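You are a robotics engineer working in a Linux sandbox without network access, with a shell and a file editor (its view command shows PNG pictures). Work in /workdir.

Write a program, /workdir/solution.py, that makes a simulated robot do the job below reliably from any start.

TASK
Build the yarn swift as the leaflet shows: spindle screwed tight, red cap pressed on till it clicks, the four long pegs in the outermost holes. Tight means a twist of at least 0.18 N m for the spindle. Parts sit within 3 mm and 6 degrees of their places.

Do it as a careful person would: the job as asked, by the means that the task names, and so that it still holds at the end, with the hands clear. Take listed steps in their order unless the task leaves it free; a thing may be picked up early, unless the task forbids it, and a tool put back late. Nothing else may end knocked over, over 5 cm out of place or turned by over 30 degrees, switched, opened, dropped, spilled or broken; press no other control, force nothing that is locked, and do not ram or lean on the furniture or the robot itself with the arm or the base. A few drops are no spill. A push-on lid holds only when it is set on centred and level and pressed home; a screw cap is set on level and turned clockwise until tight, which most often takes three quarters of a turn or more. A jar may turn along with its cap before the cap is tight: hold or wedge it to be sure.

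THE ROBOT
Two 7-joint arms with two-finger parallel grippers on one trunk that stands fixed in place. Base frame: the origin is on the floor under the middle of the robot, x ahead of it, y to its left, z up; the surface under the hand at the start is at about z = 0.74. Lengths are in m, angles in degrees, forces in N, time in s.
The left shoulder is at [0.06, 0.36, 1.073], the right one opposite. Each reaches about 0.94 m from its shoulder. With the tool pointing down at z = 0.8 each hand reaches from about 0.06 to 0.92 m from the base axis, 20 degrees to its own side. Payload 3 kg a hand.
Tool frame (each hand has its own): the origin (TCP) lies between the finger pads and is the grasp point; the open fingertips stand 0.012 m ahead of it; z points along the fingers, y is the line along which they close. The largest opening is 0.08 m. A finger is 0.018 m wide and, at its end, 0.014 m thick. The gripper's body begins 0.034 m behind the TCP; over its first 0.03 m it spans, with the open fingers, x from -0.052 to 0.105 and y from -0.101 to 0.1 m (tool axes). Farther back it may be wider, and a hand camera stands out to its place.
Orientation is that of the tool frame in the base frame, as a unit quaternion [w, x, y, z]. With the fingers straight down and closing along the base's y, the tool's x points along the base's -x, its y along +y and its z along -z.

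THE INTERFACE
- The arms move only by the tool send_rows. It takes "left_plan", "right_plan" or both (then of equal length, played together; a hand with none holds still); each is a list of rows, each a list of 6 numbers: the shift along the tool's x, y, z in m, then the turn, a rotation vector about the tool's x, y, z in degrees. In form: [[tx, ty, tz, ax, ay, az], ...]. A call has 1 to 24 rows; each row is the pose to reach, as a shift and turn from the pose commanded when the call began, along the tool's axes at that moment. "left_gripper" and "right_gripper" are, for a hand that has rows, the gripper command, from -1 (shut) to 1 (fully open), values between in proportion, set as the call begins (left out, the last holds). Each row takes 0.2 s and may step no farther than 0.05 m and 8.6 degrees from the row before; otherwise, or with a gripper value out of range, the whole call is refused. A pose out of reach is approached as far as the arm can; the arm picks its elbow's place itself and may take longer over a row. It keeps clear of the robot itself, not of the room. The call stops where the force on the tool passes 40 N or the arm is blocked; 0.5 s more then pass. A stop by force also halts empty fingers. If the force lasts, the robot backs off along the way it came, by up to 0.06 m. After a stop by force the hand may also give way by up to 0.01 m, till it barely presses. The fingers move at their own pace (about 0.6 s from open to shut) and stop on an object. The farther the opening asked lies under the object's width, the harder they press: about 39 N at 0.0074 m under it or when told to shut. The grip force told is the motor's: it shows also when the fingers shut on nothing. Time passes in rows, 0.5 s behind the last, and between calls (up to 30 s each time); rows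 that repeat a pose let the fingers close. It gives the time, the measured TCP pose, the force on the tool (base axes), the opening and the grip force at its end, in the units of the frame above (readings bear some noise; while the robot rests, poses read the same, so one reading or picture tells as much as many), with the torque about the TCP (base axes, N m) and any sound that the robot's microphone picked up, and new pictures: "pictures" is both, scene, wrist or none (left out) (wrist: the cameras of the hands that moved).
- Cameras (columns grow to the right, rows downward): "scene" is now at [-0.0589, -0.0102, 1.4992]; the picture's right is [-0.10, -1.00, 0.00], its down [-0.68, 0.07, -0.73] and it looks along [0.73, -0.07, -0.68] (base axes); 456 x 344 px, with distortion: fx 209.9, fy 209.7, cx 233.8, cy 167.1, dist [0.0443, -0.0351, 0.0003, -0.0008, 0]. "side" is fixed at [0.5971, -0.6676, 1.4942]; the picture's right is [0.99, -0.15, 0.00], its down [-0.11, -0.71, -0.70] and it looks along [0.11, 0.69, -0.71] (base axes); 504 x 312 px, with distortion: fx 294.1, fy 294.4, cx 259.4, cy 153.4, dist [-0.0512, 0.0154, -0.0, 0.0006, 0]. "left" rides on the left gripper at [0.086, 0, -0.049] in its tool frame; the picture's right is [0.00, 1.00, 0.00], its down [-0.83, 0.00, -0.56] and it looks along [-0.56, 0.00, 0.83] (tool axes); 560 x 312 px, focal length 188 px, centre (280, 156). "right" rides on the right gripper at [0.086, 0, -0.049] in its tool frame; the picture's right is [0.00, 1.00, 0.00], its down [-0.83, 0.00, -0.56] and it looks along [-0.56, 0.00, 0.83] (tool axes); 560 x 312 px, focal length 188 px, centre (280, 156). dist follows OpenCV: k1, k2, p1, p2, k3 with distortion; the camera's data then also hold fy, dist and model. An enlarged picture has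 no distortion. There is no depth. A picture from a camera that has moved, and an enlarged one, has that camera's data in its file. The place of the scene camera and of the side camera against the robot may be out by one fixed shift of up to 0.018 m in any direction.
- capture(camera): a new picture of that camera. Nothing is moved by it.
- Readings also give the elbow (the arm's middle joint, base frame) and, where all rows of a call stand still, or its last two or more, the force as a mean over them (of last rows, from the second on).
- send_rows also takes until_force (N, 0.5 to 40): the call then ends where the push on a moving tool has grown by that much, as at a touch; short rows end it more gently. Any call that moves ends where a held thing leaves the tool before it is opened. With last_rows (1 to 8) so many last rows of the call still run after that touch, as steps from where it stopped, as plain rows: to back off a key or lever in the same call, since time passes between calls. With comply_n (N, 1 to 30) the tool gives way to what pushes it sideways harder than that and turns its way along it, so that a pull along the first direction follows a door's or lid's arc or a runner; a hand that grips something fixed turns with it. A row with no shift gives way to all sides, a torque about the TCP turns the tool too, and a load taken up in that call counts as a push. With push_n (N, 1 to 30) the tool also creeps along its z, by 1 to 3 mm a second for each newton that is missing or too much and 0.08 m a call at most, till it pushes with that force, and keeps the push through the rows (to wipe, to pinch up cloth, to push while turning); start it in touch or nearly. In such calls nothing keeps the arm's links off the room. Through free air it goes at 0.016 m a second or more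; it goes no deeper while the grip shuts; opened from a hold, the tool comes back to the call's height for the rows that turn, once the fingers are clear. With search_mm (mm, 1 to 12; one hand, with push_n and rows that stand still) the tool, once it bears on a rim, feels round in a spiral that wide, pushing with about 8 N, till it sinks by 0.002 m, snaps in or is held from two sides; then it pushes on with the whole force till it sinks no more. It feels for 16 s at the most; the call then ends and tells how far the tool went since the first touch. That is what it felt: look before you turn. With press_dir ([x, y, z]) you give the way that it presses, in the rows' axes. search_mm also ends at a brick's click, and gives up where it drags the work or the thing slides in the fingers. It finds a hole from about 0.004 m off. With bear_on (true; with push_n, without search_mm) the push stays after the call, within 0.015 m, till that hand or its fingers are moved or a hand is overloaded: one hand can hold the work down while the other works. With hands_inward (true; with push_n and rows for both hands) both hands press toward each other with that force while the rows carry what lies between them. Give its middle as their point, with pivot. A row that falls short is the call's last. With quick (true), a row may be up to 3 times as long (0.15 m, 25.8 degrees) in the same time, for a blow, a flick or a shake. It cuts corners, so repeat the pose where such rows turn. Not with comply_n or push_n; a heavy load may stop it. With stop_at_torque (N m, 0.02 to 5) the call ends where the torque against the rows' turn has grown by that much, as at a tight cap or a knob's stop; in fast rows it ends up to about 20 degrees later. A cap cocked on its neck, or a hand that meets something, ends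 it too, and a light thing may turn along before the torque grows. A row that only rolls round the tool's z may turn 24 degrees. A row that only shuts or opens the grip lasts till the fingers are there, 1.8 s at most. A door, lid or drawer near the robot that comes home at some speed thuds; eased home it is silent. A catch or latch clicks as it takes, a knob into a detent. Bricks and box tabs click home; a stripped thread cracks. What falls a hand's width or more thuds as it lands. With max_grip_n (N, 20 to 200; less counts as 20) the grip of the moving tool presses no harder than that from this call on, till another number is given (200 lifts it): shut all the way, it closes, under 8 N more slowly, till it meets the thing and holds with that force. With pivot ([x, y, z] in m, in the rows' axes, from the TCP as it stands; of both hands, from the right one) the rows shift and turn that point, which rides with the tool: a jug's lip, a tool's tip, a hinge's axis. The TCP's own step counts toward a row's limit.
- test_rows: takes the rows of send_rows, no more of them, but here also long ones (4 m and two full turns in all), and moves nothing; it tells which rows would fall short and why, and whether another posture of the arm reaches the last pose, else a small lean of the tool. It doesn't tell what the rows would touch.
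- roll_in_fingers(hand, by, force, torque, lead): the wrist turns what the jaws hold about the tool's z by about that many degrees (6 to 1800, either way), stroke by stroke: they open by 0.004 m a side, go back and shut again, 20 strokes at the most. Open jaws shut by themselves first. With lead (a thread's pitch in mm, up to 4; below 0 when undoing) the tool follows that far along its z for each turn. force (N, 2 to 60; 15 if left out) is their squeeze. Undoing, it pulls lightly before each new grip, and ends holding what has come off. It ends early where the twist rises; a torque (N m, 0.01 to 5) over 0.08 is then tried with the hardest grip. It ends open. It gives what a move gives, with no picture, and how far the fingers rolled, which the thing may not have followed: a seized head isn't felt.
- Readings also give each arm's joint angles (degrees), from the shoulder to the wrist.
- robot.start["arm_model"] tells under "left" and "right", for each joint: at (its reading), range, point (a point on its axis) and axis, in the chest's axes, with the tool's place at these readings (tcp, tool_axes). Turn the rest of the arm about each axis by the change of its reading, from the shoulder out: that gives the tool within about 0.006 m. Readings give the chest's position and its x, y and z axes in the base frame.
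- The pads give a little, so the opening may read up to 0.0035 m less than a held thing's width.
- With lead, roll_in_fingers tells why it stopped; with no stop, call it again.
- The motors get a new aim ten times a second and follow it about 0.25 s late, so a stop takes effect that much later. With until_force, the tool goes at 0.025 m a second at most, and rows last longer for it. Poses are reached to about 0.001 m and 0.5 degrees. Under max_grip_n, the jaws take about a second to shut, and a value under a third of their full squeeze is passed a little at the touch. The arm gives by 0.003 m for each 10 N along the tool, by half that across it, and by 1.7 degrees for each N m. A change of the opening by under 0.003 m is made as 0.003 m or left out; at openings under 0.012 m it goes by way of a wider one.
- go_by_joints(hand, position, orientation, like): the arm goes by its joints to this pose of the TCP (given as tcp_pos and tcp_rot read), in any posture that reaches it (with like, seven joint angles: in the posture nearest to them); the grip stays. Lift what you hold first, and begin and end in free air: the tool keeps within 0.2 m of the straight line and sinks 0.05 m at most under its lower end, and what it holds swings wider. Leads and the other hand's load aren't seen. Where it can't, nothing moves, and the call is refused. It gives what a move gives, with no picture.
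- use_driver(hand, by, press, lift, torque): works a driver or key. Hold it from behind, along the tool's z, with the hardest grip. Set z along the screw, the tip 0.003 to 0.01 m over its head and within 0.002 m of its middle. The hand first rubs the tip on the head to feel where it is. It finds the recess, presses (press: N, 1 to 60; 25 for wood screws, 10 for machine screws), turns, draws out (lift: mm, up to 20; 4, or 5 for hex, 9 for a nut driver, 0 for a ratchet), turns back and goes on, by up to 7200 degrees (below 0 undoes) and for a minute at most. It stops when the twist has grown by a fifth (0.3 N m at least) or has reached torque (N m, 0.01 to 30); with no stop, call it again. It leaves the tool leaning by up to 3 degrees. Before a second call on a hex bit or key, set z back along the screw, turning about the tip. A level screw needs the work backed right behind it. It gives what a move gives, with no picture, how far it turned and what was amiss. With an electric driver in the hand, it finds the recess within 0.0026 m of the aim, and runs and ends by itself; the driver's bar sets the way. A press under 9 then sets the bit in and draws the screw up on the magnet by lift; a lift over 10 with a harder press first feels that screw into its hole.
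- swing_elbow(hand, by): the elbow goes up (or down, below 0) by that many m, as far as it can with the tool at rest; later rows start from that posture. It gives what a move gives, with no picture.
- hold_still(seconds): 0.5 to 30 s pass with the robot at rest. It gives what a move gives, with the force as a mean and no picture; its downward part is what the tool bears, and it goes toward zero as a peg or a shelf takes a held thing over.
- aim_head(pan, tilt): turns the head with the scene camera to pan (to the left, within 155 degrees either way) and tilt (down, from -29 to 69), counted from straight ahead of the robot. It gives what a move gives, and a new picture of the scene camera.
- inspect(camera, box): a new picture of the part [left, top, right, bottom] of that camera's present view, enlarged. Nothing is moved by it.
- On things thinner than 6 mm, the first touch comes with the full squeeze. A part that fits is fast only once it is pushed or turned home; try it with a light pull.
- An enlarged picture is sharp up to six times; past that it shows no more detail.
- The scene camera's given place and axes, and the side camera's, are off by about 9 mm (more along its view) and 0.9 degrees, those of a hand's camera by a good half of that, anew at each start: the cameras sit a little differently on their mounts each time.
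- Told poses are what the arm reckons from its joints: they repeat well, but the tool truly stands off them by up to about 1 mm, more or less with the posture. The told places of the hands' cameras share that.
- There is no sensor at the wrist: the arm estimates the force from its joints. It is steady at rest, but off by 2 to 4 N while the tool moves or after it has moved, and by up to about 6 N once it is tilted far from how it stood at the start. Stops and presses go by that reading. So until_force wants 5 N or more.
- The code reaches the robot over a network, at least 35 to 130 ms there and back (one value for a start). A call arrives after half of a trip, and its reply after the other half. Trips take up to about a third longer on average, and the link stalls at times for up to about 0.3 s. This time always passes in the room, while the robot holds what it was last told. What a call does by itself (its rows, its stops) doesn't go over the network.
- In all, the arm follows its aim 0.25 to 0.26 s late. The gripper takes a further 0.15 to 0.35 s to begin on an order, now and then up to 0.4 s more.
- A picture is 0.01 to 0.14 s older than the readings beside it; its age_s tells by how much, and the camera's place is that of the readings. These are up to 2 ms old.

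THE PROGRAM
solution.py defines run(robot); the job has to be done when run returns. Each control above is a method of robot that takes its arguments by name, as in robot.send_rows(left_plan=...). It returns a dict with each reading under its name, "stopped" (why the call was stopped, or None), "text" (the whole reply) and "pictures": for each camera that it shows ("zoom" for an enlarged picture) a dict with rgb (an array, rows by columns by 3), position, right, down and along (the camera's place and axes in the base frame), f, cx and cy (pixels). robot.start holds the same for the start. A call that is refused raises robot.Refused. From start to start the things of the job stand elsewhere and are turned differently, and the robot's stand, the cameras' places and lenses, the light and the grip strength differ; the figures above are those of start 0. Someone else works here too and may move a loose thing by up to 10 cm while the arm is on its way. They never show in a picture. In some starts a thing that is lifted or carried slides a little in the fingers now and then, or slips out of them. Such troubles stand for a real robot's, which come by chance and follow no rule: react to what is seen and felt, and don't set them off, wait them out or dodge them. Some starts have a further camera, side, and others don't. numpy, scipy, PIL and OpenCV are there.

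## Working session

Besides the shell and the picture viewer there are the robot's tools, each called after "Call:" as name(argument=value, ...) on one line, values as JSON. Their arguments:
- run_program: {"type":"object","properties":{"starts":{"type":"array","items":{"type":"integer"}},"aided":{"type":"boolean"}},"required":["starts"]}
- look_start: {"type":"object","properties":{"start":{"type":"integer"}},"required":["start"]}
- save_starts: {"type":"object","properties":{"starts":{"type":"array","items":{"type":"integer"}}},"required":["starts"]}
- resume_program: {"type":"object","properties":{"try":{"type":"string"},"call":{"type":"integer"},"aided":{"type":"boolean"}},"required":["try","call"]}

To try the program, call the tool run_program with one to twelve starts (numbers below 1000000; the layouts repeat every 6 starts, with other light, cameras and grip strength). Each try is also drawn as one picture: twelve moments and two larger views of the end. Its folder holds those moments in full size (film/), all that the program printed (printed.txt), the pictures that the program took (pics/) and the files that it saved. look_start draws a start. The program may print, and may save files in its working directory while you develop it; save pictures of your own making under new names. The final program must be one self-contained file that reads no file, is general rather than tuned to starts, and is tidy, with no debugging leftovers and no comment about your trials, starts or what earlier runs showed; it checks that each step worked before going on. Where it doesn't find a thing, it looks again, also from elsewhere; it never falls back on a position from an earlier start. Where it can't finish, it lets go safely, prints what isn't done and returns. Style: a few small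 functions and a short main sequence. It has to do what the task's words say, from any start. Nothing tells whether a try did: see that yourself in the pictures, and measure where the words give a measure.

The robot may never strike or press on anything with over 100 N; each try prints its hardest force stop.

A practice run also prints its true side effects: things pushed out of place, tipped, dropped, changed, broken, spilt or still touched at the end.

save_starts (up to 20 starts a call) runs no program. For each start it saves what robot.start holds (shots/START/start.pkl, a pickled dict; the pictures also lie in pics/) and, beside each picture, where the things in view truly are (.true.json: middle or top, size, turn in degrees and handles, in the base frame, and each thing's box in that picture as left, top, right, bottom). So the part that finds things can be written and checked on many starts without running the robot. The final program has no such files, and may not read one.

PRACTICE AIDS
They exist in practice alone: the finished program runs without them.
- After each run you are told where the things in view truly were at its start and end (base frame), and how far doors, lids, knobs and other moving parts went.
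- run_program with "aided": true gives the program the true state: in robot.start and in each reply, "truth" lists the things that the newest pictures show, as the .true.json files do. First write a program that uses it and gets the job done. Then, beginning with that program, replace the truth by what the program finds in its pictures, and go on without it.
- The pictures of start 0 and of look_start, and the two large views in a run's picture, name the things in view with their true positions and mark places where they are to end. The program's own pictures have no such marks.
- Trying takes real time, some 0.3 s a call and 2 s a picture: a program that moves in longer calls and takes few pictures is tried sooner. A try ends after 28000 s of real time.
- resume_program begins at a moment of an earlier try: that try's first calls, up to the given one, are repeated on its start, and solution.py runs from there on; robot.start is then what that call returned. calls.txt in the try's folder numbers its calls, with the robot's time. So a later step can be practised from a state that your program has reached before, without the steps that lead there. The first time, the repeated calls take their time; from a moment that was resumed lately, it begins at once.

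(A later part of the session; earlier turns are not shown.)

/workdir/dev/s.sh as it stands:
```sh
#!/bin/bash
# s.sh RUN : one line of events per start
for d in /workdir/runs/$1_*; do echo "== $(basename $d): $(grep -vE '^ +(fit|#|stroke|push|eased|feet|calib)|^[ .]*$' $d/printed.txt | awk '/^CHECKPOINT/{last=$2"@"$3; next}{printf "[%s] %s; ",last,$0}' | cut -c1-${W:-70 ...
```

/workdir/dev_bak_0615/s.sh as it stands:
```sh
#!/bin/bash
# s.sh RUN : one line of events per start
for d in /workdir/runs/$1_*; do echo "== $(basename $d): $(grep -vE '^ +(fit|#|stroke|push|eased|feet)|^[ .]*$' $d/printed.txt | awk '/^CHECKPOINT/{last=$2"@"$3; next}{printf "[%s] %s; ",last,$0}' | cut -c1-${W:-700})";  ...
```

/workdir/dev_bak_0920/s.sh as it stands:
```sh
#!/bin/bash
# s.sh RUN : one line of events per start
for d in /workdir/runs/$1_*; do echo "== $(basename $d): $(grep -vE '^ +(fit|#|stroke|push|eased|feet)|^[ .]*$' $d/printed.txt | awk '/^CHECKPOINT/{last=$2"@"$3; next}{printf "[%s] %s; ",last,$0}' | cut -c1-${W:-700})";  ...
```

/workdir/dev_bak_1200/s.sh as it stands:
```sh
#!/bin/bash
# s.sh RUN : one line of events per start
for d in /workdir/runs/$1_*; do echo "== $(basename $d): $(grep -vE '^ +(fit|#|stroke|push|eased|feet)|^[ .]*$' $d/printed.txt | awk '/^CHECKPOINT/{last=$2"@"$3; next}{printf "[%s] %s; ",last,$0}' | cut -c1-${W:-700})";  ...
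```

Call:
run_program(starts=[0,4,3], aided=true)

```text
start 0: the program ran to its end; ended at 2355 s after 1375 calls; force stops 0; side effects: none; picture: runs/059_start0/film.png
truly, at the start (base frame, m): swift foot middle [0.806, -0.067, 0.75], turned -117.0 degrees; cross foot middle [0.804, 0.177, 0.75], turned 2.0 degrees; spacer ring middle [0.867, -0.288, 0.777], turned -92.0 degrees; bearing washer middle [0.865, -0.353, 0.774], turned -92.0 degrees; top washer middle [0.864, -0.408, 0.774], turned -92.0 degrees; dark swift arm middle [0.678, -0.097, 0.748], turned -90.0 degrees; pale swift arm middle [0.594, -0.103, 0.748], turned -88.0 degrees; skein peg middle [0.757, 0.283, 0.798], turned -87.0 degrees; skein peg middle [0.802, 0.285, 0.798], turned -87.0 degrees; skein peg middle [0.847, 0.287, 0.798], turned -87.0 degrees; skein peg middle [0.892, 0.289, 0.798], turned -87.0 degrees; yarn end peg middle [0.712, 0.281, 0.773], turned -87.0 degrees; spindle middle [0.796, -0.301, 0.786], turned -92.0 degrees; spindle cap middle [0.794, -0.381, 0.776], turned -92.0 degrees; peg holder middle [0.802, 0.285, 0.75], turned -87.0 degrees; parts board middle [0.83, -0.342, 0.758], turned -92.0 degrees
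truly, at the end (base frame, m): swift foot middle [0.674, -0.022, 0.75], turned -150.0 degrees; cross foot middle [0.674, -0.022, 0.75], turned -60.0 degrees; spacer ring middle [0.673, -0.023, 0.781], turned -102.0 degrees; bearing washer middle [0.674, -0.022, 0.788], turned 157.0 degrees; top washer middle [0.674, -0.023, 0.809], turned 94.0 degrees; dark swift arm middle [0.674, -0.023, 0.799], turned 165.0 degrees; pale swift arm middle [0.674, -0.023, 0.799], turned -105.0 degrees; skein peg middle [0.621, -0.226, 0.845], turned 171.0 degrees; skein peg middle [0.876, -0.078, 0.845], turned -89.0 degrees; skein peg middle [0.727, 0.18, 0.845], turned -1.0 degrees; skein peg middle [0.472, 0.032, 0.845], turned 87.0 degrees; yarn end peg middle [0.692, 0.049, 0.82], turned 14.0 degrees; spindle middle [0.674, -0.022, 0.782], turned -175.0 degrees; spindle cap middle [0.674, -0.022, 0.825], turned 170.0 degrees; parts board middle [0.83, -0.342, 0.758], turned -92.0 degrees; peg holder middle [0.802, 0.285, 0.75], turned -87.0 degrees
8 yarn end peg q=0.74 (0.6821 0.0791 0.8055 yaw -11.50 lean 0.56) true [0.682, 0.078] bot 0.807 yaw -87.0 tilt 0 find
  fit 249 skein peg 1 q=0.87 (0.6741 -0.2329 0.7930 yaw -83.46 lean 0.35) true [0.675, -0.233] bot 0.793 yaw -174.0 tilt 0
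  fit 250 yarn end peg q=0.76 (0.6818 0.0787 0.8065 yaw -11.50 lean 0.35) true [0.682, 0.078] bot 0.807 yaw -87.0 tilt 0
  fit 251 held yarn end peg q=0.80 (0.6712 0.0238 0.8367 yaw 100.00 lean 1.30) true [0.671, 0.024] bot 0.836 yaw 28.0 tilt 0
  fit 252 held yarn end peg q=0.81 (0.6702 0.0250 0.8168 yaw 99.84 lean 0.33) true [0.67, 0.024] bot 0.816 yaw 28.0 tilt 1
  fit 253 hole in the pale arm q=0.85 (0.6730 0.0526 0.7908 yaw 90.00 lean 0.10) 
   push 19:0 16:-1 13:-0 12:3 12:5 11:8 9:10 7:10 4:9 2:10 0:9 -0:13 -0:19
  fit 254 yarn end peg q=0.70 (0.6716 0.0494 0.7936 yaw 100.00 lean 0.97) true [0.672, 0.051] bot 0.793 yaw 30.0 tilt 3
CHECKPOINT blue 1362
CHECKPOINT cap2 1362
  fit 255 dark arm q=0.93 (0.6739 -0.0231 0.7905 yaw 0.96 lean 0.17) true [0.673, -0.023] bot 0.791 yaw -179.0 tilt 0
  fit 256 dark arm q=0.89 (0.6739 -0.0230 0.7907 yaw -15.61 lean 0.05) true [0.674, -0.023] bot 0.791 yaw 165.0 tilt 0
CHECKPOINT finish 1373
ALL DONE
                                                                                                                                                                                                                                                                                                                                                                                                                                                                                                                                                                                                                                                                                                                                                                                                                                                                                                                                                                                                                                                                                                                                                                                                                                                                                                                                                    .

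start 4: the program ran to its end; ended at 875 s after 488 calls; force stops 0; side effects: none; picture: runs/059_start4/film.png
truly, at the start (base frame, m): swift foot middle [0.823, -0.053, 0.75], turned -99.0 degrees; cross foot middle [0.89, 0.205, 0.75], turned 1.0 degrees; spacer ring middle [0.846, -0.272, 0.777], turned -96.0 degrees; bearing washer middle [0.84, -0.336, 0.774], turned -96.0 degrees; top washer middle [0.834, -0.391, 0.774], turned -96.0 degrees; dark swift arm middle [0.68, -0.06, 0.748], turned -90.0 degrees; pale swift arm middle [0.622, -0.028, 0.748], turned -93.0 degrees; skein peg middle [0.66, 0.312, 0.798], turned -91.0 degrees; skein peg middle [0.705, 0.311, 0.798], turned -91.0 degrees; skein peg middle [0.75, 0.31, 0.798], turned -91.0 degrees; skein peg middle [0.795, 0.309, 0.798], turned -91.0 degrees; yarn end peg middle [0.615, 0.312, 0.773], turned -91.0 degrees; spindle middle [0.775, -0.279, 0.786], turned -96.0 degrees; spindle cap middle [0.767, -0.359, 0.776], turned -96.0 degrees; peg holder middle [0.705, 0.311, 0.75], turned -91.0 degrees; parts board middle [0.806, -0.323, 0.758], turned -96.0 degrees
truly, at the end (base frame, m): swift foot middle [0.68, -0.021, 0.75], turned -93.0 degrees; cross foot middle [0.679, -0.021, 0.75], turned -3.0 degrees; spacer ring middle [0.719, -0.071, 0.758], turned -87.0 degrees; bearing washer middle [0.84, -0.336, 0.774], turned -96.0 degrees; top washer middle [0.834, -0.391, 0.774], turned -96.0 degrees; dark swift arm middle [0.637, -0.44, 0.748], turned -89.0 degrees; pale swift arm middle [0.571, -0.44, 0.748], turned -90.0 degrees; skein peg middle [0.66, 0.312, 0.798], turned -91.0 degrees; skein peg middle [0.705, 0.311, 0.798], turned -91.0 degrees;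 skein peg middle [0.75, 0.31, 0.798], turned -91.0 degrees; skein peg middle [0.795, 0.309, 0.798], turned -91.0 degrees; yarn end peg middle [0.615, 0.312, 0.773], turned -91.0 degrees; spindle middle [0.68, -0.021, 0.782], turned 157.0 degrees; spindle cap middle [0.767, -0.359, 0.776], turned -96.0 degrees; parts board middle [0.806, -0.323, 0.758], turned -96.0 degrees; leaflet middle [1.055, -0.084, 0.873], turned -85.0 degrees
7549 yaw -20.79 lean 1.33) true [0.719, -0.071] bot 0.735 yaw -87.0 tilt 90 find
  fit 147 spacer ring q=0.06 (0.5646 -0.5620 0.7503 yaw -8.45 lean 23.78) true [0.719, -0.071] bot 0.735 yaw -87.0 tilt 90 find
  fit 148 spacer ring q=0.12 (0.8507 -0.2767 0.7715 yaw -99.05 lean 0.78) true [0.719, -0.071] bot 0.735 yaw -87.0 tilt 90 find
  fit 149 spacer ring q=0.07 (0.8548 -0.2756 0.7630 yaw -109.83 lean 1.20) true [0.719, -0.071] bot 0.735 yaw -87.0 tilt 90 find
  fit 150 spacer ring q=0.25 (0.7132 -0.0709 0.7540 yaw 11.80 lean 24.08) true [0.719, -0.071] bot 0.735 yaw -87.0 tilt 90 find
  fit 151 spacer ring q=0.29 (0.5564 -0.2286 0.7397 yaw -3.07 lean 0.49) true [0.719, -0.071] bot 0.735 yaw -87.0 tilt 90 find
  fit 152 spacer ring q=0.02 (0.5601 -0.3652 0.7400 yaw -18.47 lean 0.06) true [0.719, -0.071] bot 0.735 yaw -87.0 tilt 90 find
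  fit 153 spacer ring q=0.03 (0.5601 -0.0274 0.7400 yaw 5.13 lean 0.04) true [0.719, -0.071] bot 0.735 yaw -87.0 tilt 90 find
  fit 154 spacer ring q=0.10 (0.8601 -0.2751 0.7720 yaw -96.06 lean 0.01) true [0.719, -0.071] bot 0.735 yaw -87.0 tilt 90
spacer ring: the spacer ring is not seen where it should be
CHECKPOINT trouble488 488
FAILED spacer
                                                                                                                                                                                                                                                                                                                                                                                                                                                                                                                                                                                                                                                                                                                                                                                                                                                                                                                                                                                                                                                                                                                                                                                                                                                                                                                                                    .

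start 3: the program ran to its end; ended at 796 s after 376 calls; force stops 0; side effects: none; picture: runs/059_start3/film.png
truly, at the start (base frame, m): swift foot middle [0.815, 0.003, 0.75], turned -55.0 degrees; cross foot middle [0.802, 0.193, 0.75], turned 9.0 degrees; spacer ring middle [0.862, -0.242, 0.777], turned -100.0 degrees; bearing washer middle [0.851, -0.306, 0.774], turned -100.0 degrees; top washer middle [0.841, -0.36, 0.774], turned -100.0 degrees; dark swift arm middle [0.681, -0.11, 0.748], turned -89.0 degrees; pale swift arm middle [0.621, -0.006, 0.748], turned -90.0 degrees; skein peg middle [0.642, 0.313, 0.798], turned -100.0 degrees; skein peg middle [0.686, 0.305, 0.798], turned -100.0 degrees; skein peg middle [0.73, 0.297, 0.798], turned -100.0 degrees; skein peg middle [0.775, 0.289, 0.798], turned -100.0 degrees; yarn end peg middle [0.597, 0.321, 0.773], turned -100.0 degrees; spindle middle [0.79, -0.245, 0.786], turned -100.0 degrees; spindle cap middle [0.777, -0.324, 0.776], turned -100.0 degrees; peg holder middle [0.686, 0.305, 0.75], turned -100.0 degrees
truly, at the end (base frame, m): swift foot middle [0.674, -0.014, 0.75], turned -128.0 degrees; cross foot middle [0.674, -0.014, 0.75], turned -38.0 degrees; spacer ring middle [0.755, -0.087, 0.765], turned -98.0 degrees; bearing washer middle [0.851, -0.306, 0.774], turned -100.0 degrees; top washer middle [0.841, -0.36, 0.774], turned -100.0 degrees; dark swift arm middle [0.639, -0.44, 0.748], turned -90.0 degrees; pale swift arm middle [0.575, -0.439, 0.748], turned -90.0 degrees; skein peg middle [0.642, 0.313, 0.798], turned -100.0 degrees; skein peg middle [0.686, 0.305, 0.798], turned -100.0 degrees; skein peg middle [0.73, 0.297, 0.798], turned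 -100.0 degrees; skein peg middle [0.775, 0.289, 0.798], turned -100.0 degrees; yarn end peg middle [0.597, 0.321, 0.773], turned -100.0 degrees; spindle middle [0.674, -0.014, 0.782], turned -146.0 degrees; spindle cap middle [0.777, -0.324, 0.776], turned -100.0 degrees; peg holder middle [0.686, 0.305, 0.75], turned -100.0 degrees; parts board middle [0.818, -0.291, 0.758], turned -100.0 degrees
ilt 0 ['0.82']
  fit 68 peg holder q=0.84 (0.6859 0.3065 0.7397 yaw 169.64 lean 0.84) true [0.686, 0.305] bot 0.740 yaw -100.0 tilt 0 ['0.84']
  fit 69 peg holder q=0.40 (0.9081 0.7471 0.7396 yaw -0.26 lean 0.03) true [0.686, 0.305] bot 0.740 yaw -100.0 tilt 0 ['0.40']
  fit 70 cross foot q=0.83 (0.6761 -0.0177 0.7407 yaw -38.11 lean 0.70) true [0.674, -0.014] bot 0.740 yaw -38.0 tilt 0 find
spacer ring: the right hand was stopped on its way
CHECKPOINT trouble361 361
  fit 71 parts board q=0.97 (0.8184 -0.2937 0.7400 yaw -99.49 lean 0.49) true [0.818, -0.291] bot 0.740 yaw -100.0 tilt 0 ['0.97']
  fit 72 dark arm q=0.97 (0.6402 -0.4433 0.7417 yaw 89.89 lean 0.55) true [0.639, -0.44] bot 0.740 yaw -90.0 tilt 0 ['0.97']
  fit 73 pale arm q=0.99 (0.5755 -0.4428 0.7419 yaw 89.70 lean 0.48) true [0.575, -0.439] bot 0.740 yaw -90.0 tilt 0 ['0.99']
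  fit 74 peg holder q=0.88 (0.6865 0.3068 0.7403 yaw -10.30 lean 1.66) true [0.686, 0.305] bot 0.740 yaw -100.0 tilt 0 ['0.88']
  fit 75 cross foot q=0.86 (0.6761 -0.0178 0.7407 yaw -38.15 lean 0.97) true [0.674, -0.014] bot 0.740 yaw -38.0 tilt 0 find
spacer ring: the right hand was stopped on its way
CHECKPOINT trouble375 375
FAILED spacer
                                                                                                                                                                                                                                                                                                                                                                                                                                                                                                                                                                                                                                                                                                                                                                                                                                                                                                                                                                                                                                                                                                                                                                                                                                                                                                                                                    .
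```

```bash
cd /workdir; W=2500 dev/s.sh 059
```

```text
== 059_start0: [p2@50] swift foot: the swift foot is not seen where it should be; [foot@98] cross foot: the cross foot slipped out of the fingers; [cross@166] spindle set in: the spindle test drop 0.74; [tight@361] spacer ring: the spacer ring test drop 0.43; [spacer@443] bearing washer: the bearing washer test drop 0.51; [pale@602] top washer: the top washer test drop 0.60; [washer@673] red cap: the red cap test drop 0.54; [trouble683@683] red cap: the red cap lies where no hand can grip it; [trouble752@752] red cap: the red cap does not click; [trouble826@826] red cap: the red cap does not click; [cap@941] skein pegs: the skein peg 2 test drop 0.41; [pegs@1247] yarn end peg: the yarn end peg test drop 0.80; [finish@1373] ALL DONE; 
== 059_start3: [cross@92] spindle set in: the spindle test drop 0.37; [tight@289] spacer ring: the spacer ring test drop 0.59; [trouble299@299] spacer ring: row 1 steps farther than a row can; nothing moved; [trouble326@326] spacer ring: the right hand was stopped on its way; [trouble342@342] spacer ring: the right hand was stopped on its way; [trouble361@361] spacer ring: the right hand was stopped on its way; [trouble375@375] FAILED spacer; 
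== 059_start4: [cross@91] spindle set in: the spindle test drop 0.55; [trouble104@104] spindle set in: the spindle is not seen where it should be; [tight@318] spacer ring: the spacer ring test drop 0.72; [trouble327@327] spacer ring: the spacer ring is not seen where it should be; [trouble364@364] spacer ring: the spacer ring is not seen where it should be; [trouble407@407] spacer ring: the spacer ring is not seen where it should be; [trouble448@448] spacer ring: the spacer ring is not seen where it should be; [trouble488@488] FAILED spacer; 
```

```bash
cd /workdir; grep -n "" runs/059_start3/printed.txt | sed -n '/CHECKPOINT tight/,$p' | cut -c1-230 | head -70
```

```text
67:CHECKPOINT tight 289
68:  fit 42 spacer ring q=0.83 (0.8616 -0.2438 0.7717 yaw -96.26 lean 0.12) true [0.862, -0.242] bot 0.772 yaw -100.0 tilt 0
69:spacer ring: the spacer ring test drop 0.59
70:CHECKPOINT trouble299 299
71:  fit 43 parts board q=0.97 (0.8176 -0.2918 0.7392 yaw -99.40 lean 0.33) true [0.818, -0.291] bot 0.740 yaw -100.0 tilt 0 ['0.97']
72:  fit 44 dark arm q=0.97 (0.6396 -0.4416 0.7407 yaw 89.95 lean 0.43) true [0.639, -0.44] bot 0.740 yaw -90.0 tilt 0 ['0.97']
73:  fit 45 pale arm q=0.99 (0.5749 -0.4411 0.7413 yaw 89.77 lean 0.34) true [0.575, -0.439] bot 0.740 yaw -90.0 tilt 0 ['0.99']
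74:  fit 46 peg holder q=0.84 (0.6868 0.3071 0.7403 yaw -10.25 lean 1.66) true [0.686, 0.305] bot 0.740 yaw -100.0 tilt 0 ['0.84']
75:  fit 47 peg holder q=0.86 (0.6869 0.3071 0.7404 yaw 169.75 lean 1.67) true [0.686, 0.305] bot 0.740 yaw -100.0 tilt 0 ['0.86']
76:  fit 48 peg holder q=0.37 (0.8593 0.7484 0.7399 yaw 179.92 lean 0.14) true [0.686, 0.305] bot 0.740 yaw -100.0 tilt 0 ['0.37']
77:  fit 49 cross foot q=0.66 (0.6742 -0.0179 0.7406 yaw -38.13 lean 0.06) true [0.674, -0.014] bot 0.740 yaw -38.0 tilt 0 find
78:  fit 50 cross foot q=0.13 (0.5805 -0.3951 0.7406 yaw 89.53 lean 0.06) true [0.674, -0.014] bot 0.740 yaw -38.0 tilt 0 find
79:  fit 51 cross foot q=0.61 (0.6736 -0.0175 0.7402 yaw 51.81 lean 0.31) true [0.674, -0.014] bot 0.740 yaw -38.0 tilt 0 find
80:  fit 52 cross foot q=0.65 (0.6896 0.2930 0.7405 yaw 170.02 lean 0.47) true [0.674, -0.014] bot 0.740 yaw -38.0 tilt 0 find
81:  fit 53 spacer ring q=0.16 (0.8635 -0.2461 0.7640 yaw -118.41 lean 1.17) true [0.755, -0.087] bot 0.760 yaw -98.0 tilt 0 find
82:  fit 54 spacer ring q=0.45 (0.7612 -0.0880 0.7559 yaw -111.86 lean 29.43) true [0.755, -0.087] bot 0.760 yaw -98.0 tilt 0 find
83:  fit 55 spacer ring q=0.68 (0.7557 -0.0896 0.7597 yaw -12.14 lean 6.45) true [0.755, -0.087] bot 0.760 yaw -98.0 tilt 0 find
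84:  fit 56 spacer ring q=0.72 (0.7544 -0.0876 0.7583 yaw -12.41 lean 2.76) true [0.755, -0.087] bot 0.760 yaw -98.0 tilt 0
85:spacer ring: row 1 steps farther than a row can; nothing moved
86:CHECKPOINT trouble326 326
87:  fit 57 parts board q=0.98 (0.8184 -0.2939 0.7403 yaw -99.56 lean 0.51) true [0.818, -0.291] bot 0.740 yaw -100.0 tilt 0 ['0.98']
88:  fit 58 dark arm q=0.99 (0.6400 -0.4434 0.7418 yaw 89.82 lean 0.79) true [0.639, -0.44] bot 0.740 yaw -90.0 tilt 0 ['0.99']
89:  fit 59 pale arm q=0.99 (0.5751 -0.4426 0.7424 yaw 89.65 lean 1.29) true [0.575, -0.439] bot 0.740 yaw -90.0 tilt 0 ['0.99']
90:  fit 60 peg holder q=0.88 (0.6861 0.3066 0.7405 yaw -10.26 lean 0.47) true [0.686, 0.305] bot 0.740 yaw -100.0 tilt 0 ['0.88']
91:  fit 61 cross foot q=0.86 (0.6756 -0.0173 0.7406 yaw -38.06 lean 0.46) true [0.674, -0.014] bot 0.740 yaw -38.0 tilt 0 find
92:   #342 t=733 r p=[ 0.6665 -0.0587  0.9569] F=[0.8 2.1 0.7] T=[-0.06, 0.24, 0.03] op=0.0474 {} ['right hand out of reach, approached as far as the arm can: row 2 (row 2: the arm is stretched; short by 0.008 m and 8.0 degrees)']
93:spacer ring: the right hand was stopped on its way
94:CHECKPOINT trouble342 342
95:  fit 62 parts board q=0.97 (0.8172 -0.2935 0.7380 yaw -99.45 lean 0.32) true [0.818, -0.291] bot 0.740 yaw -100.0 tilt 0 ['0.97']
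96:  fit 63 dark arm q=0.99 (0.6390 -0.4432 0.7401 yaw 89.88 lean 0.50) true [0.639, -0.44] bot 0.740 yaw -90.0 tilt 0 ['0.99']
97:  fit 64 pale arm q=0.82 (0.5744 -0.4426 0.7406 yaw 89.69 lean 0.48) true [0.575, -0.439] bot 0.740 yaw -90.0 tilt 0 ['0.82']
98:  fit 65 pale arm q=0.82 (0.5744 -0.4426 0.7406 yaw 89.70 lean 0.60) true [0.575, -0.439] bot 0.740 yaw -90.0 tilt 0 ['0.82']
99:  fit 66 pale arm q=0.13 (0.9474 0.7098 0.7404 yaw -0.68 lean 0.33) true [0.575, -0.439] bot 0.740 yaw -90.0 tilt 0 ['0.13']
100:  fit 67 peg holder q=0.82 (0.6859 0.3065 0.7398 yaw -10.37 lean 0.87) true [0.686, 0.305] bot 0.740 yaw -100.0 tilt 0 ['0.82']
101:  fit 68 peg holder q=0.84 (0.6859 0.3065 0.7397 yaw 169.64 lean 0.84) true [0.686, 0.305] bot 0.740 yaw -100.0 tilt 0 ['0.84']
102:  fit 69 peg holder q=0.40 (0.9081 0.7471 0.7396 yaw -0.26 lean 0.03) true [0.686, 0.305] bot 0.740 yaw -100.0 tilt 0 ['0.40']
103:  fit 70 cross foot q=0.83 (0.6761 -0.0177 0.7407 yaw -38.11 lean 0.70) true [0.674, -0.014] bot 0.740 yaw -38.0 tilt 0 find
104:spacer ring: the right hand was stopped on its way
105:CHECKPOINT trouble361 361
106:  fit 71 parts board q=0.97 (0.8184 -0.2937 0.7400 yaw -99.49 lean 0.49) true [0.818, -0.291] bot 0.740 yaw -100.0 tilt 0 ['0.97']
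107:  fit 72 dark arm q=0.97 (0.6402 -0.4433 0.7417 yaw 89.89 lean 0.55) true [0.639, -0.44] bot 0.740 yaw -90.0 tilt 0 ['0.97']
108:  fit 73 pale arm q=0.99 (0.5755 -0.4428 0.7419 yaw 89.70 lean 0.48) true [0.575, -0.439] bot 0.740 yaw -90.0 tilt 0 ['0.99']
109:  fit 74 peg holder q=0.88 (0.6865 0.3068 0.7403 yaw -10.30 lean 1.66) true [0.686, 0.305] bot 0.740 yaw -100.0 tilt 0 ['0.88']
110:  fit 75 cross foot q=0.86 (0.6761 -0.0178 0.7407 yaw -38.15 lean 0.97) true [0.674, -0.014] bot 0.740 yaw -38.0 tilt 0 find
111:spacer ring: the right hand was stopped on its way
112:CHECKPOINT trouble375 375
113:FAILED spacer
114:                                                                                                                                                                                                                                  
```

View /workdir/runs/059_start3/film.png

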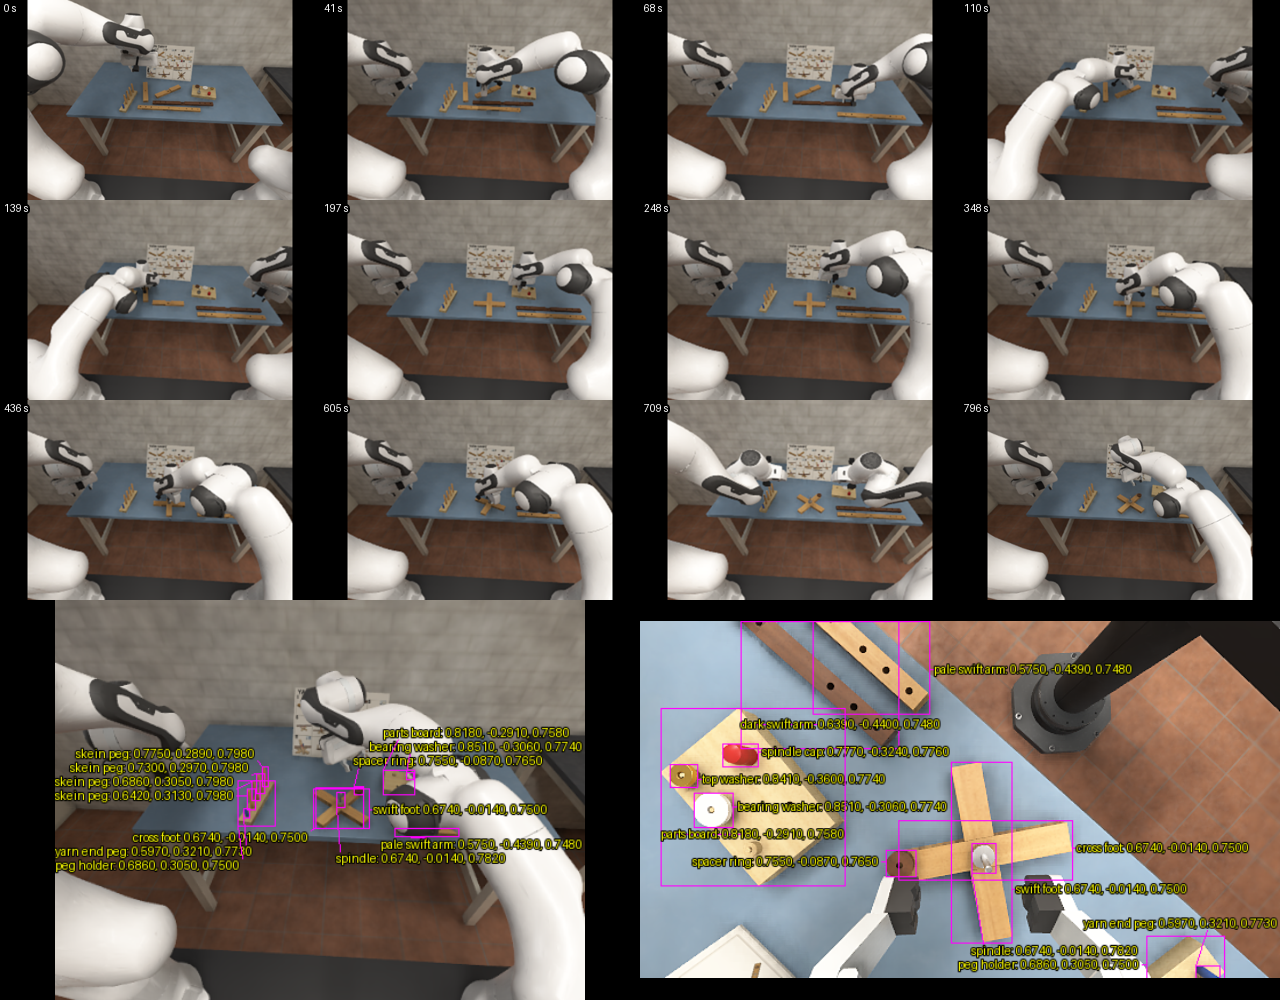

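```bash
cd /workdir; sed -n '318,345p' runs/059_start3/calls.txt | cut -c1-220; awk '$1>=318 && $1<=345' runs/059_start3/joints.txt
```

```text
318 685.4 s send_rows
319 685.5 s capture
320 685.8 s inspect
321 686.4 s inspect
322 687.1 s inspect
323 690.4 s send_rows
324 694.2 s send_rows
325 694.3 s inspect
326 699.6 s send_rows
327 704.8 s send_rows
328 708.4 s send_rows
329 708.5 s capture
330 708.7 s capture
331 709.4 s inspect
332 710.8 s inspect
333 712.7 s inspect
334 714.5 s inspect
335 718.5 s send_rows
336 720.9 s go_by_joints
337 723.3 s send_rows
338 723.4 s capture
339 724.0 s inspect
340 727.0 s go_by_joints
341 732.2 s send_rows
342 733.2 s send_rows
343 739.0 s send_rows
344 742.6 s send_rows
345 742.7 s capture
318 r [43.0, 10.5, -22.8, 127.3, -52.2, 11.9, -109.5] [ 0.6364 -0.1126  1.0002] -0
323 r [-5.6, 38.8, 28.5, 101.1, -5.7, 18.8, -179.1] [ 0.7529 -0.0919  0.9199] 21
324 r [-3.7, 47.0, 26.0, 99.1, -8.6, 13.2, -178.8] [ 0.7536 -0.0927  0.8454] 21
326 r [36.2, 80.0, -37.8, 26.2, 15.8, 95.3, -38.3] [ 0.7536 -0.0934  0.8477] -119
327 r [43.3, -10.9, -32.3, 144.7, -61.2, 13.3, -114.1] [ 0.5694 -0.2191  1.0406] 0
328 l [-3.7, -10.1, 14.6, 147.5, -43.8, 6.6, -126.5] [0.5686 0.2198 1.0392] -0
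335 l [-6.6, -4.2, -10.3, 138.0, -1.2, 46.1, -151.1] [0.5206 0.5007 0.9804] 45
336 r [-8.9, -10.6, 20.7, 147.9, -37.6, 6.3, -131.2] [ 0.5696 -0.2187  1.0407] 0
337 r [-3.7, 11.7, 39.1, 125.1, -68.7, 29.1, -89.6] [ 0.5752 -0.0173  0.9991] -0
340 r [54.6, 9.5, -21.4, 126.7, -55.2, 20.9, -97.3] [ 0.5755 -0.0173  0.999 ] -0
341 r [37.4, 62.8, -21.0, 36.3, 7.1, 113.3, -22.5] [ 0.6654 -0.0543  0.9601] -134
342 r [33.4, 67.5, -18.0, 27.2, 8.8, 118.1, -15.7] [ 0.6665 -0.0587  0.9569] -141
343 r [52.7, -12.1, -59.5, 145.0, -49.4, 5.3, -142.1] [ 0.6007 -0.3598  1.0399] 0
344 l [7.6, -8.0, -9.3, 149.0, -9.3, 1.1, -172.9] [0.5993 0.3601 1.04  ] -0
```

```bash
cd /workdir; grep -n "" runs/059_start0/printed.txt | sed -n '/CHECKPOINT washer/,/CHECKPOINT cap /p' | cut -c1-200 | grep -vE "parts board|peg holder" | head -90
```

```text
183:CHECKPOINT washer 673
184:  fit 136 red cap q=0.81 (0.7939 -0.3818 0.7633 yaw -94.49 lean 0.09) true [0.794, -0.381] bot 0.764 yaw -92.0 tilt 0
185:   #682 t=1216 r p=[ 0.7163 -0.1883  0.8559] F=[ 1.8 -1.4  0.4] T=[0.24, 0.2, -0.03] op=0.0381 {} ['heard: thud']
186:red cap: the red cap test drop 0.54
187:CHECKPOINT trouble683 683
192:  fit 141 dark arm q=0.98 (0.6791 -0.0231 0.7903 yaw 165.04 lean 0.14) true [0.679, -0.023] bot 0.791 yaw -15.0 tilt 0 find
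193:  fit 142 red cap q=0.20 (0.7652 -0.4114 0.7640 yaw -88.16 lean 0.29) true [0.713, -0.167] bot 0.737 yaw -151.0 tilt 86 find
194:  fit 143 red cap q=0.80 (0.7150 -0.1811 0.7523 yaw 98.11 lean 89.02) true [0.713, -0.167] bot 0.737 yaw -151.0 tilt 86 find
195:  fit 144 red cap q=0.72 (0.7155 -0.1791 0.7530 yaw 100.61 lean 89.94) true [0.713, -0.167] bot 0.737 yaw -151.0 tilt 86
196:  fit 145 red cap q=0.76 (0.7245 -0.1815 0.7499 yaw 96.21 lean 87.99) true [0.723, -0.168] bot 0.734 yaw 2.0 tilt 86 find
197:  fit 146 red cap q=0.83 (0.7250 -0.1807 0.7531 yaw 96.56 lean 89.94) true [0.723, -0.168] bot 0.734 yaw 2.0 tilt 86
198:  fit 147 red cap q=0.74 (0.7415 -0.1815 0.7517 yaw 88.90 lean 89.20) true [0.742, -0.168] bot 0.734 yaw 3.0 tilt 86 find
199:  fit 148 red cap q=0.75 (0.7423 -0.1803 0.7530 yaw 91.59 lean 89.93) true [0.742, -0.168] bot 0.734 yaw 3.0 tilt 86
200:  fit 149 red cap q=0.75 (0.7572 -0.1826 0.7507 yaw 85.12 lean 89.36) true [0.758, -0.169] bot 0.734 yaw 168.0 tilt 86 find
201:  fit 150 red cap q=0.86 (0.7577 -0.1811 0.7530 yaw 86.51 lean 89.95) true [0.758, -0.169] bot 0.734 yaw 168.0 tilt 86
202:  fit 151 red cap q=0.62 (0.7701 -0.1847 0.7513 yaw 83.11 lean 89.57) true [0.773, -0.171] bot 0.738 yaw 175.0 tilt 86 find
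203:  fit 152 red cap q=0.58 (0.7700 -0.1851 0.7509 yaw 84.92 lean 89.71) true [0.773, -0.171] bot 0.738 yaw 175.0 tilt 86 find
204:red cap: the red cap lies where no hand can grip it
205:CHECKPOINT trouble752 752
208:  fit 155 dark arm q=0.99 (0.6789 -0.0242 0.7903 yaw 167.43 lean 0.12) true [0.679, -0.023] bot 0.791 yaw -13.0 tilt 0 find
209:  fit 156 red cap q=0.68 (0.7721 -0.1846 0.7516 yaw 83.47 lean 89.26) true [0.773, -0.171] bot 0.738 yaw 175.0 tilt 86 find
210:  fit 157 red cap q=0.66 (0.7721 -0.1832 0.7529 yaw 85.49 lean 89.96) true [0.773, -0.171] bot 0.738 yaw 175.0 tilt 86
211:  fit 158 held red cap q=0.93 (0.6494 -0.3190 0.7565 yaw -4.62 lean 86.55) true [0.661, -0.32] bot 0.742 yaw 84.0 tilt 86
212:  fit 159 red cap q=0.71 (0.6466 -0.3233 0.7529 yaw -8.25 lean 89.93) true [0.659, -0.325] bot 0.734 yaw 84.0 tilt 87
213:  fit 160 red cap q=0.62 (0.6465 -0.3228 0.7532 yaw -8.14 lean 89.91) true [0.659, -0.325] bot 0.734 yaw 84.0 tilt 87
214:  fit 161 held red cap q=0.85 (0.6473 -0.3232 0.7809 yaw -7.60 lean 86.73) true [0.659, -0.324] bot 0.764 yaw 85.0 tilt 87
215:  fit 162 red cap q=0.66 (0.6522 -0.3682 0.7390 yaw 36.43 lean 3.32) true [0.652, -0.366] bot 0.740 yaw 165.0 tilt 0 find
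216:  fit 163 red cap q=0.69 (0.6522 -0.3682 0.7389 yaw 15.59 lean 3.50) true [0.652, -0.366] bot 0.740 yaw 165.0 tilt 0 find
217:  fit 164 red cap q=0.91 (0.6512 -0.3664 0.7392 yaw 16.34 lean 0.11) true [0.652, -0.366] bot 0.740 yaw 165.0 tilt 0
218:  fit 165 held red cap q=0.95 (0.6511 -0.0247 0.8480 yaw 20.21 lean 3.00) true [0.652, -0.025] bot 0.848 yaw 172.0 tilt 3
219:  fit 166 held red cap q=0.95 (0.6521 -0.0261 0.8312 yaw 19.90 lean 0.25) true [0.653, -0.026] bot 0.832 yaw 171.0 tilt 1
220:  fit 167 pale arm q=0.94 (0.6792 -0.0226 0.7904 yaw -102.94 lean 0.22) true [0.679, -0.023] bot 0.791 yaw 77.0 tilt 0
221:   eased 1 10.9:0 10.0:0 10.1:-0 8.6:-1 7.7:0 7.8:2 7.8:3 7.8:5*
222:red cap: the red cap does not click
223:CHECKPOINT trouble826 826
233:  fit 177 dark arm q=0.98 (0.6736 -0.0240 0.7903 yaw 167.32 lean 0.11) true [0.674, -0.023] bot 0.791 yaw -13.0 tilt 0 find
234:  fit 178 held red cap q=0.22 (0.6499 -0.0254 0.8554 yaw 19.78 lean 1.80) true [0.649, -0.025] bot 0.850 yaw 168.0 tilt 34
235:  fit 179 held red cap q=0.49 (0.6407 -0.0261 0.8549 yaw 19.55 lean 11.95) true [0.649, -0.025] bot 0.850 yaw 168.0 tilt 34 wide
236:  fit 180 held red cap q=0.88 (0.6419 -0.0256 0.8585 yaw 21.34 lean 35.13) true [0.649, -0.025] bot 0.850 yaw 168.0 tilt 34 wide
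237:  fit 181 held red cap q=0.93 (0.6465 -0.0260 0.8322 yaw 20.16 lean 0.04) true [0.647, -0.026] bot 0.832 yaw 172.0 tilt 1
238:  fit 182 pale arm q=0.97 (0.6737 -0.0239 0.7908 yaw -103.37 lean 0.51) true [0.674, -0.023] bot 0.791 yaw 76.0 tilt 0
239:   eased 0 11.2:0 10.2:-2 9.8:-2 8.7:-1 7.9:-1 7.1:-0 6.2:-1
240:red cap: the red cap does not click
241:CHECKPOINT trouble864 864
242:  fit 183 held red cap q=0.88 (0.6517 -0.3659 0.7803 yaw 16.28 lean 2.80) true [0.651, -0.366] bot 0.780 yaw 168.0 tilt 4
243:   eased 1 20.4:0 19.8:0 18.4:-0 18.5:-0 17.3:0 16.4:2 15.6:2 14.5:1 14.6:1 13.5:2 12.5:2 11.4:1 10.1:1 10.4:1 9.2:1 8.6:1 6.7:1 4.1:3 2.9:3 2.8:6*
248:  fit 188 dark arm q=0.95 (0.6738 -0.0241 0.7903 yaw 166.93 lean 0.11) true [0.674, -0.023] bot 0.791 yaw -13.0 tilt 0 find
249:  fit 189 red cap q=0.31 (0.6693 -0.0358 0.8126 yaw 11.86 lean 0.73) true [0.654, -0.366] bot 0.740 yaw 168.0 tilt 0 find
250:  fit 190 red cap q=0.58 (0.6534 -0.3674 0.7389 yaw 27.52 lean 0.36) true [0.654, -0.366] bot 0.740 yaw 168.0 tilt 0 find
251:  fit 191 red cap q=0.56 (0.6511 -0.3679 0.7645 yaw 177.92 lean 174.18) true [0.654, -0.366] bot 0.740 yaw 168.0 tilt 0 find
252:  fit 192 red cap q=0.90 (0.6534 -0.3667 0.7392 yaw 28.65 lean 0.11) true [0.654, -0.366] bot 0.740 yaw 168.0 tilt 0
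253:  fit 193 held red cap q=0.95 (0.6464 -0.0244 0.8505 yaw 30.00 lean 0.66) true [0.648, -0.025] bot 0.851 yaw 170.0 tilt 0
254:  fit 194 held red cap q=0.95 (0.6465 -0.0256 0.8320 yaw 29.97 lean 0.43) true [0.648, -0.025] bot 0.833 yaw 170.0 tilt 1
255:  fit 195 pale arm q=0.92 (0.6739 -0.0232 0.7908 yaw -103.54 lean 0.23) true [0.674, -0.023] bot 0.791 yaw 76.0 tilt 0
256:   eased 1 11.8:0 9.3:-0 8.3:0 7.6:2 6.7:2 6.9:3 6.7:4 6.6:6*
257:   #935 t=1675 r p=[ 0.6759 -0.0229  0.8246] F=[-6.4 -6.9 27.7] T=[0.24, 0.32, 0.02] op=0.0241 {'push_n': 28} ['heard: snap']
258:CHECKPOINT cap 941
```

```bash
cd /workdir; for r in "815 828" "855 866" "925 941"; do set -- $r; awk -v a=$1 -v b=$2 '$1>=a && $1<=b' runs/059_start0/joints.txt; echo; done; grep -h "snap" runs/0[45]*/printed.txt | cut -c1-200; grep -h -B1 "snap" runs/0[45]*/printed.txt | grep eased
```

```text
815 r [41.3, 45.8, -15.3, 85.5, 10.5, 53.0, -159.6] [ 0.6793 -0.0221  0.8448] 3
816 r [40.9, 45.9, -15.0, 85.7, 10.8, 52.3, -160.0] [ 0.6801 -0.0229  0.8421] 3
817 r [40.7, 46.3, -14.8, 85.0, 11.0, 53.1, -160.1] [ 0.6803 -0.0221  0.8412] 3
818 r [41.2, 46.0, -15.2, 85.6, 10.5, 52.6, -159.6] [ 0.6792 -0.0226  0.8413] 3
819 r [40.6, 46.3, -14.7, 85.2, 11.0, 52.9, -160.1] [ 0.68   -0.0225  0.8398] 3
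820 r [40.8, 46.1, -14.8, 85.7, 10.8, 52.1, -159.9] [ 0.6798 -0.0225  0.8389] 3
821 r [41.0, 46.4, -15.0, 85.1, 10.4, 52.6, -159.5] [ 0.6801 -0.0221  0.839 ] 3
822 r [41.7, 46.5, -16.0, 85.2, 12.2, 52.8, -160.7] [ 0.6794 -0.0218  0.839 ] 3
823 r [41.6, 46.6, -16.0, 85.0, 12.2, 53.0, -160.8] [ 0.6796 -0.0219  0.839 ] 3
824 r [41.8, 46.7, -16.1, 85.0, 11.9, 52.8, -160.4] [ 0.68   -0.0218  0.8388] 3
825 r [41.6, 47.2, -16.0, 84.6, 11.8, 52.3, -160.4] [ 0.683  -0.0222  0.8365] 3
826 r [41.3, 47.8, -15.7, 84.6, 11.8, 51.1, -160.4] [ 0.6847 -0.0223  0.8296] 3
827 r [46.2, -9.4, -35.7, 144.9, -61.7, 12.3, -113.7] [ 0.5684 -0.2201  1.0267] 0
828 l [-14.9, -11.2, 27.0, 148.3, -33.1, 5.5, -134.5] [0.5705 0.2204 1.0409] 0

855 r [55.6, 42.5, -28.8, 111.7, -16.9, 1.5, -128.7] [ 0.6709 -0.0234  0.8368] 3
856 r [55.1, 42.5, -28.5, 111.8, -16.8, 0.8, -128.7] [ 0.6712 -0.0245  0.8358] 3
857 r [55.4, 42.8, -28.7, 111.5, -16.9, 1.4, -128.6] [ 0.6718 -0.0234  0.8354] 3
858 r [55.0, 42.7, -28.4, 111.8, -16.9, 0.7, -128.6] [ 0.6715 -0.0248  0.8343] 3
859 r [55.3, 43.0, -28.7, 111.6, -16.9, 1.1, -128.5] [ 0.6712 -0.0246  0.8335] 3
860 r [55.0, 43.0, -28.4, 111.5, -16.9, 0.7, -128.4] [ 0.6715 -0.0234  0.8327] 3
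861 r [55.3, 43.2, -28.7, 111.4, -17.0, 1.1, -128.4] [ 0.6716 -0.0242  0.8318] 3
862 r [55.2, 44.0, -28.7, 111.1, -17.0, 0.3, -127.8] [ 0.6714 -0.024   0.8265] 3
863 r [55.2, 44.1, -28.7, 111.1, -17.1, 0.1, -127.6] [ 0.6715 -0.024   0.8263] 3
864 r [55.0, 44.2, -28.6, 111.1, -17.0, -0.1, -127.4] [ 0.6715 -0.024   0.8262] 3
865 r [15.9, 26.6, -24.7, 133.6, -43.4, -16.3, -137.4] [ 0.65   -0.3668  0.8631] -1
866 r [19.6, 39.4, -26.5, 131.4, -31.1, -25.8, -143.7] [ 0.6488 -0.3662  0.7927] -1

925 r [41.2, 43.3, -14.6, 91.6, 13.3, 45.1, -160.6] [ 0.6749 -0.0236  0.8403] 2
926 r [41.2, 43.4, -14.6, 91.8, 13.3, 44.8, -160.5] [ 0.674  -0.0234  0.8378] 2
927 r [41.2, 43.8, -14.6, 91.0, 13.1, 45.8, -160.3] [ 0.674  -0.0233  0.8368] 2
928 r [41.1, 43.8, -14.5, 91.4, 13.3, 44.8, -160.5] [ 0.6751 -0.0227  0.8361] 2
929 r [41.1, 43.7, -14.4, 91.7, 13.3, 44.6, -160.5] [ 0.6738 -0.0237  0.8352] 2
930 r [40.8, 43.9, -14.2, 91.2, 13.4, 45.3, -160.7] [ 0.6742 -0.0237  0.8354] 2
931 r [41.3, 43.9, -14.6, 91.2, 12.8, 45.3, -160.1] [ 0.674  -0.0234  0.8352] 2
932 r [40.9, 43.9, -14.3, 91.3, 13.2, 45.1, -160.5] [ 0.674  -0.0234  0.8351] 2
933 r [40.7, 44.6, -14.0, 91.2, 13.3, 44.0, -160.6] [ 0.6755 -0.0233  0.8279] 2
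934 r [40.7, 44.7, -14.0, 91.3, 13.2, 43.7, -160.4] [ 0.6751 -0.023   0.827 ] 2
935 r [40.4, 45.0, -13.7, 91.2, 13.2, 43.2, -160.5] [ 0.6759 -0.0229  0.8246] 2
936 r [40.3, 44.8, -13.5, 91.5, 13.1, 43.1, -160.4] [ 0.6757 -0.0231  0.8246] 2
937 r [40.3, 44.8, -13.5, 91.3, 13.0, 43.4, -160.4] [ 0.6756 -0.0231  0.8246] 2
938 r [40.2, 44.9, -13.5, 91.2, 13.0, 43.7, -160.4] [ 0.6756 -0.0232  0.8247] 2
939 r [40.1, 45.0, -13.4, 91.0, 12.9, 43.9, -160.5] [ 0.6763 -0.0239  0.8248] 2
940 r [40.1, 44.9, -13.4, 91.0, 12.9, 44.0, -160.5] [ 0.6763 -0.0237  0.8256] 2
941 r [40.1, 37.5, -13.8, 91.2, 10.2, 50.8, -159.0] [ 0.6767 -0.0241  0.9012] 2

   #447 t=775 l p=[0.6046 0.173  0.8683] F=[-2.3  1.2  1. ] T=[-0.12, -0.32, 0.1] op=0.0259 {} ['heard: snap']
   #378 t=697 r p=[ 0.6813 -0.0201  0.8265] F=[-4.9 -3.3 11.2] T=[0.02, -0.13, 0.06] op=0.0241 {'push_n': 12} ['heard: snap']
   #370 t=698 r p=[ 0.6863 -0.019   0.8277] F=[-5.7  0.1 10.5] T=[-0.28, 0.16, -0.03] op=0.0243 {'push_n': 12} ['heard: snap']
   #371 t=674 r p=[ 0.6554 -0.0176  0.8271] F=[-4.6 -2.1 11.6] T=[-0.06, 0.1, -0.08] op=0.0240 {'push_n': 12} ['heard: snap']
   #447 t=753 r p=[ 0.6886 -0.0249  0.8268] F=[-4.4 -4.  11.8] T=[0.19, 0.2, -0.03] op=0.0244 {'push_n': 12} ['heard: snap']
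   #456 t=766 r p=[ 0.6893 -0.0244  0.8273] F=[-4.8 -5.  11.5] T=[0.06, 0.19, 0.14] op=0.0246 {'push_n': 12} ['heard: snap']
   #391 t=665 r p=[ 0.6886 -0.0191  0.8265] F=[-6.  -1.  11.1] T=[-0.09, -0.25, 0.16] op=0.0244 {'push_n': 12} ['heard: snap']
   #474 t=805 r p=[ 0.6987 -0.0215  0.8272] F=[-4.6 -0.5 11.5] T=[-0.3, 0.12, -0.07] op=0.0241 {'push_n': 12} ['heard: snap']
   #385 t=679 r p=[ 0.6674 -0.0054  0.827 ] F=[-4.4 -2.4 11.4] T=[-0.18, 0.09, 0.0] op=0.0242 {'push_n': 12} ['heard: snap']
   #408 t=708 r p=[ 0.6884 -0.0224  0.8272] F=[-4.1 -2.8 10.5] T=[0.15, 0.14, 0.31] op=0.0243 {'push_n': 12} ['heard: snap']
   #507 t=888 r p=[ 0.6821 -0.0202  0.8269] F=[-5.7 -2.9 11.3] T=[-0.08, -0.26, 0.13] op=0.0244 {'push_n': 12} ['heard: snap']
   #451 t=759 r p=[ 0.6867 -0.014   0.8274] F=[-3.4 -3.2 12.5] T=[0.22, 0.33, 0.15] op=0.0241 {'push_n': 12} ['heard: snap']
   #665 t=1162 r p=[ 0.6868 -0.02    0.8276] F=[-6.5 -5.1 11.5] T=[0.41, -0.29, 0.12] op=0.0240 {'push_n': 12} ['heard: snap']
   #935 t=1675 r p=[ 0.6759 -0.0229  0.8246] F=[-6.4 -6.9 27.7] T=[0.24, 0.32, 0.02] op=0.0241 {'push_n': 28} ['heard: snap']
   eased 6
   eased 7
   eased 10
   eased 6
   eased 7
   eased 8
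   eased 8
   eased 6
   eased 11
   eased 1 11.0:0 10.0:1 10.2:0 9.0:0 8.1:1 7.6:2 7.4:3 6.9:5*
   eased 0 12.2:0 10.2:-2 8.9:-1 8.1:-1 7.7:-0 6.5:-2 6.4:-1 5.7:0
   eased 0 11.3:0 10.4:-1 9.5:-0 8.5:2 7.6:0 7.6:0 6.3:2 5.4:3
   eased 1 11.8:0 9.3:-0 8.3:0 7.6:2 6.7:2 6.9:3 6.7:4 6.6:6*
```

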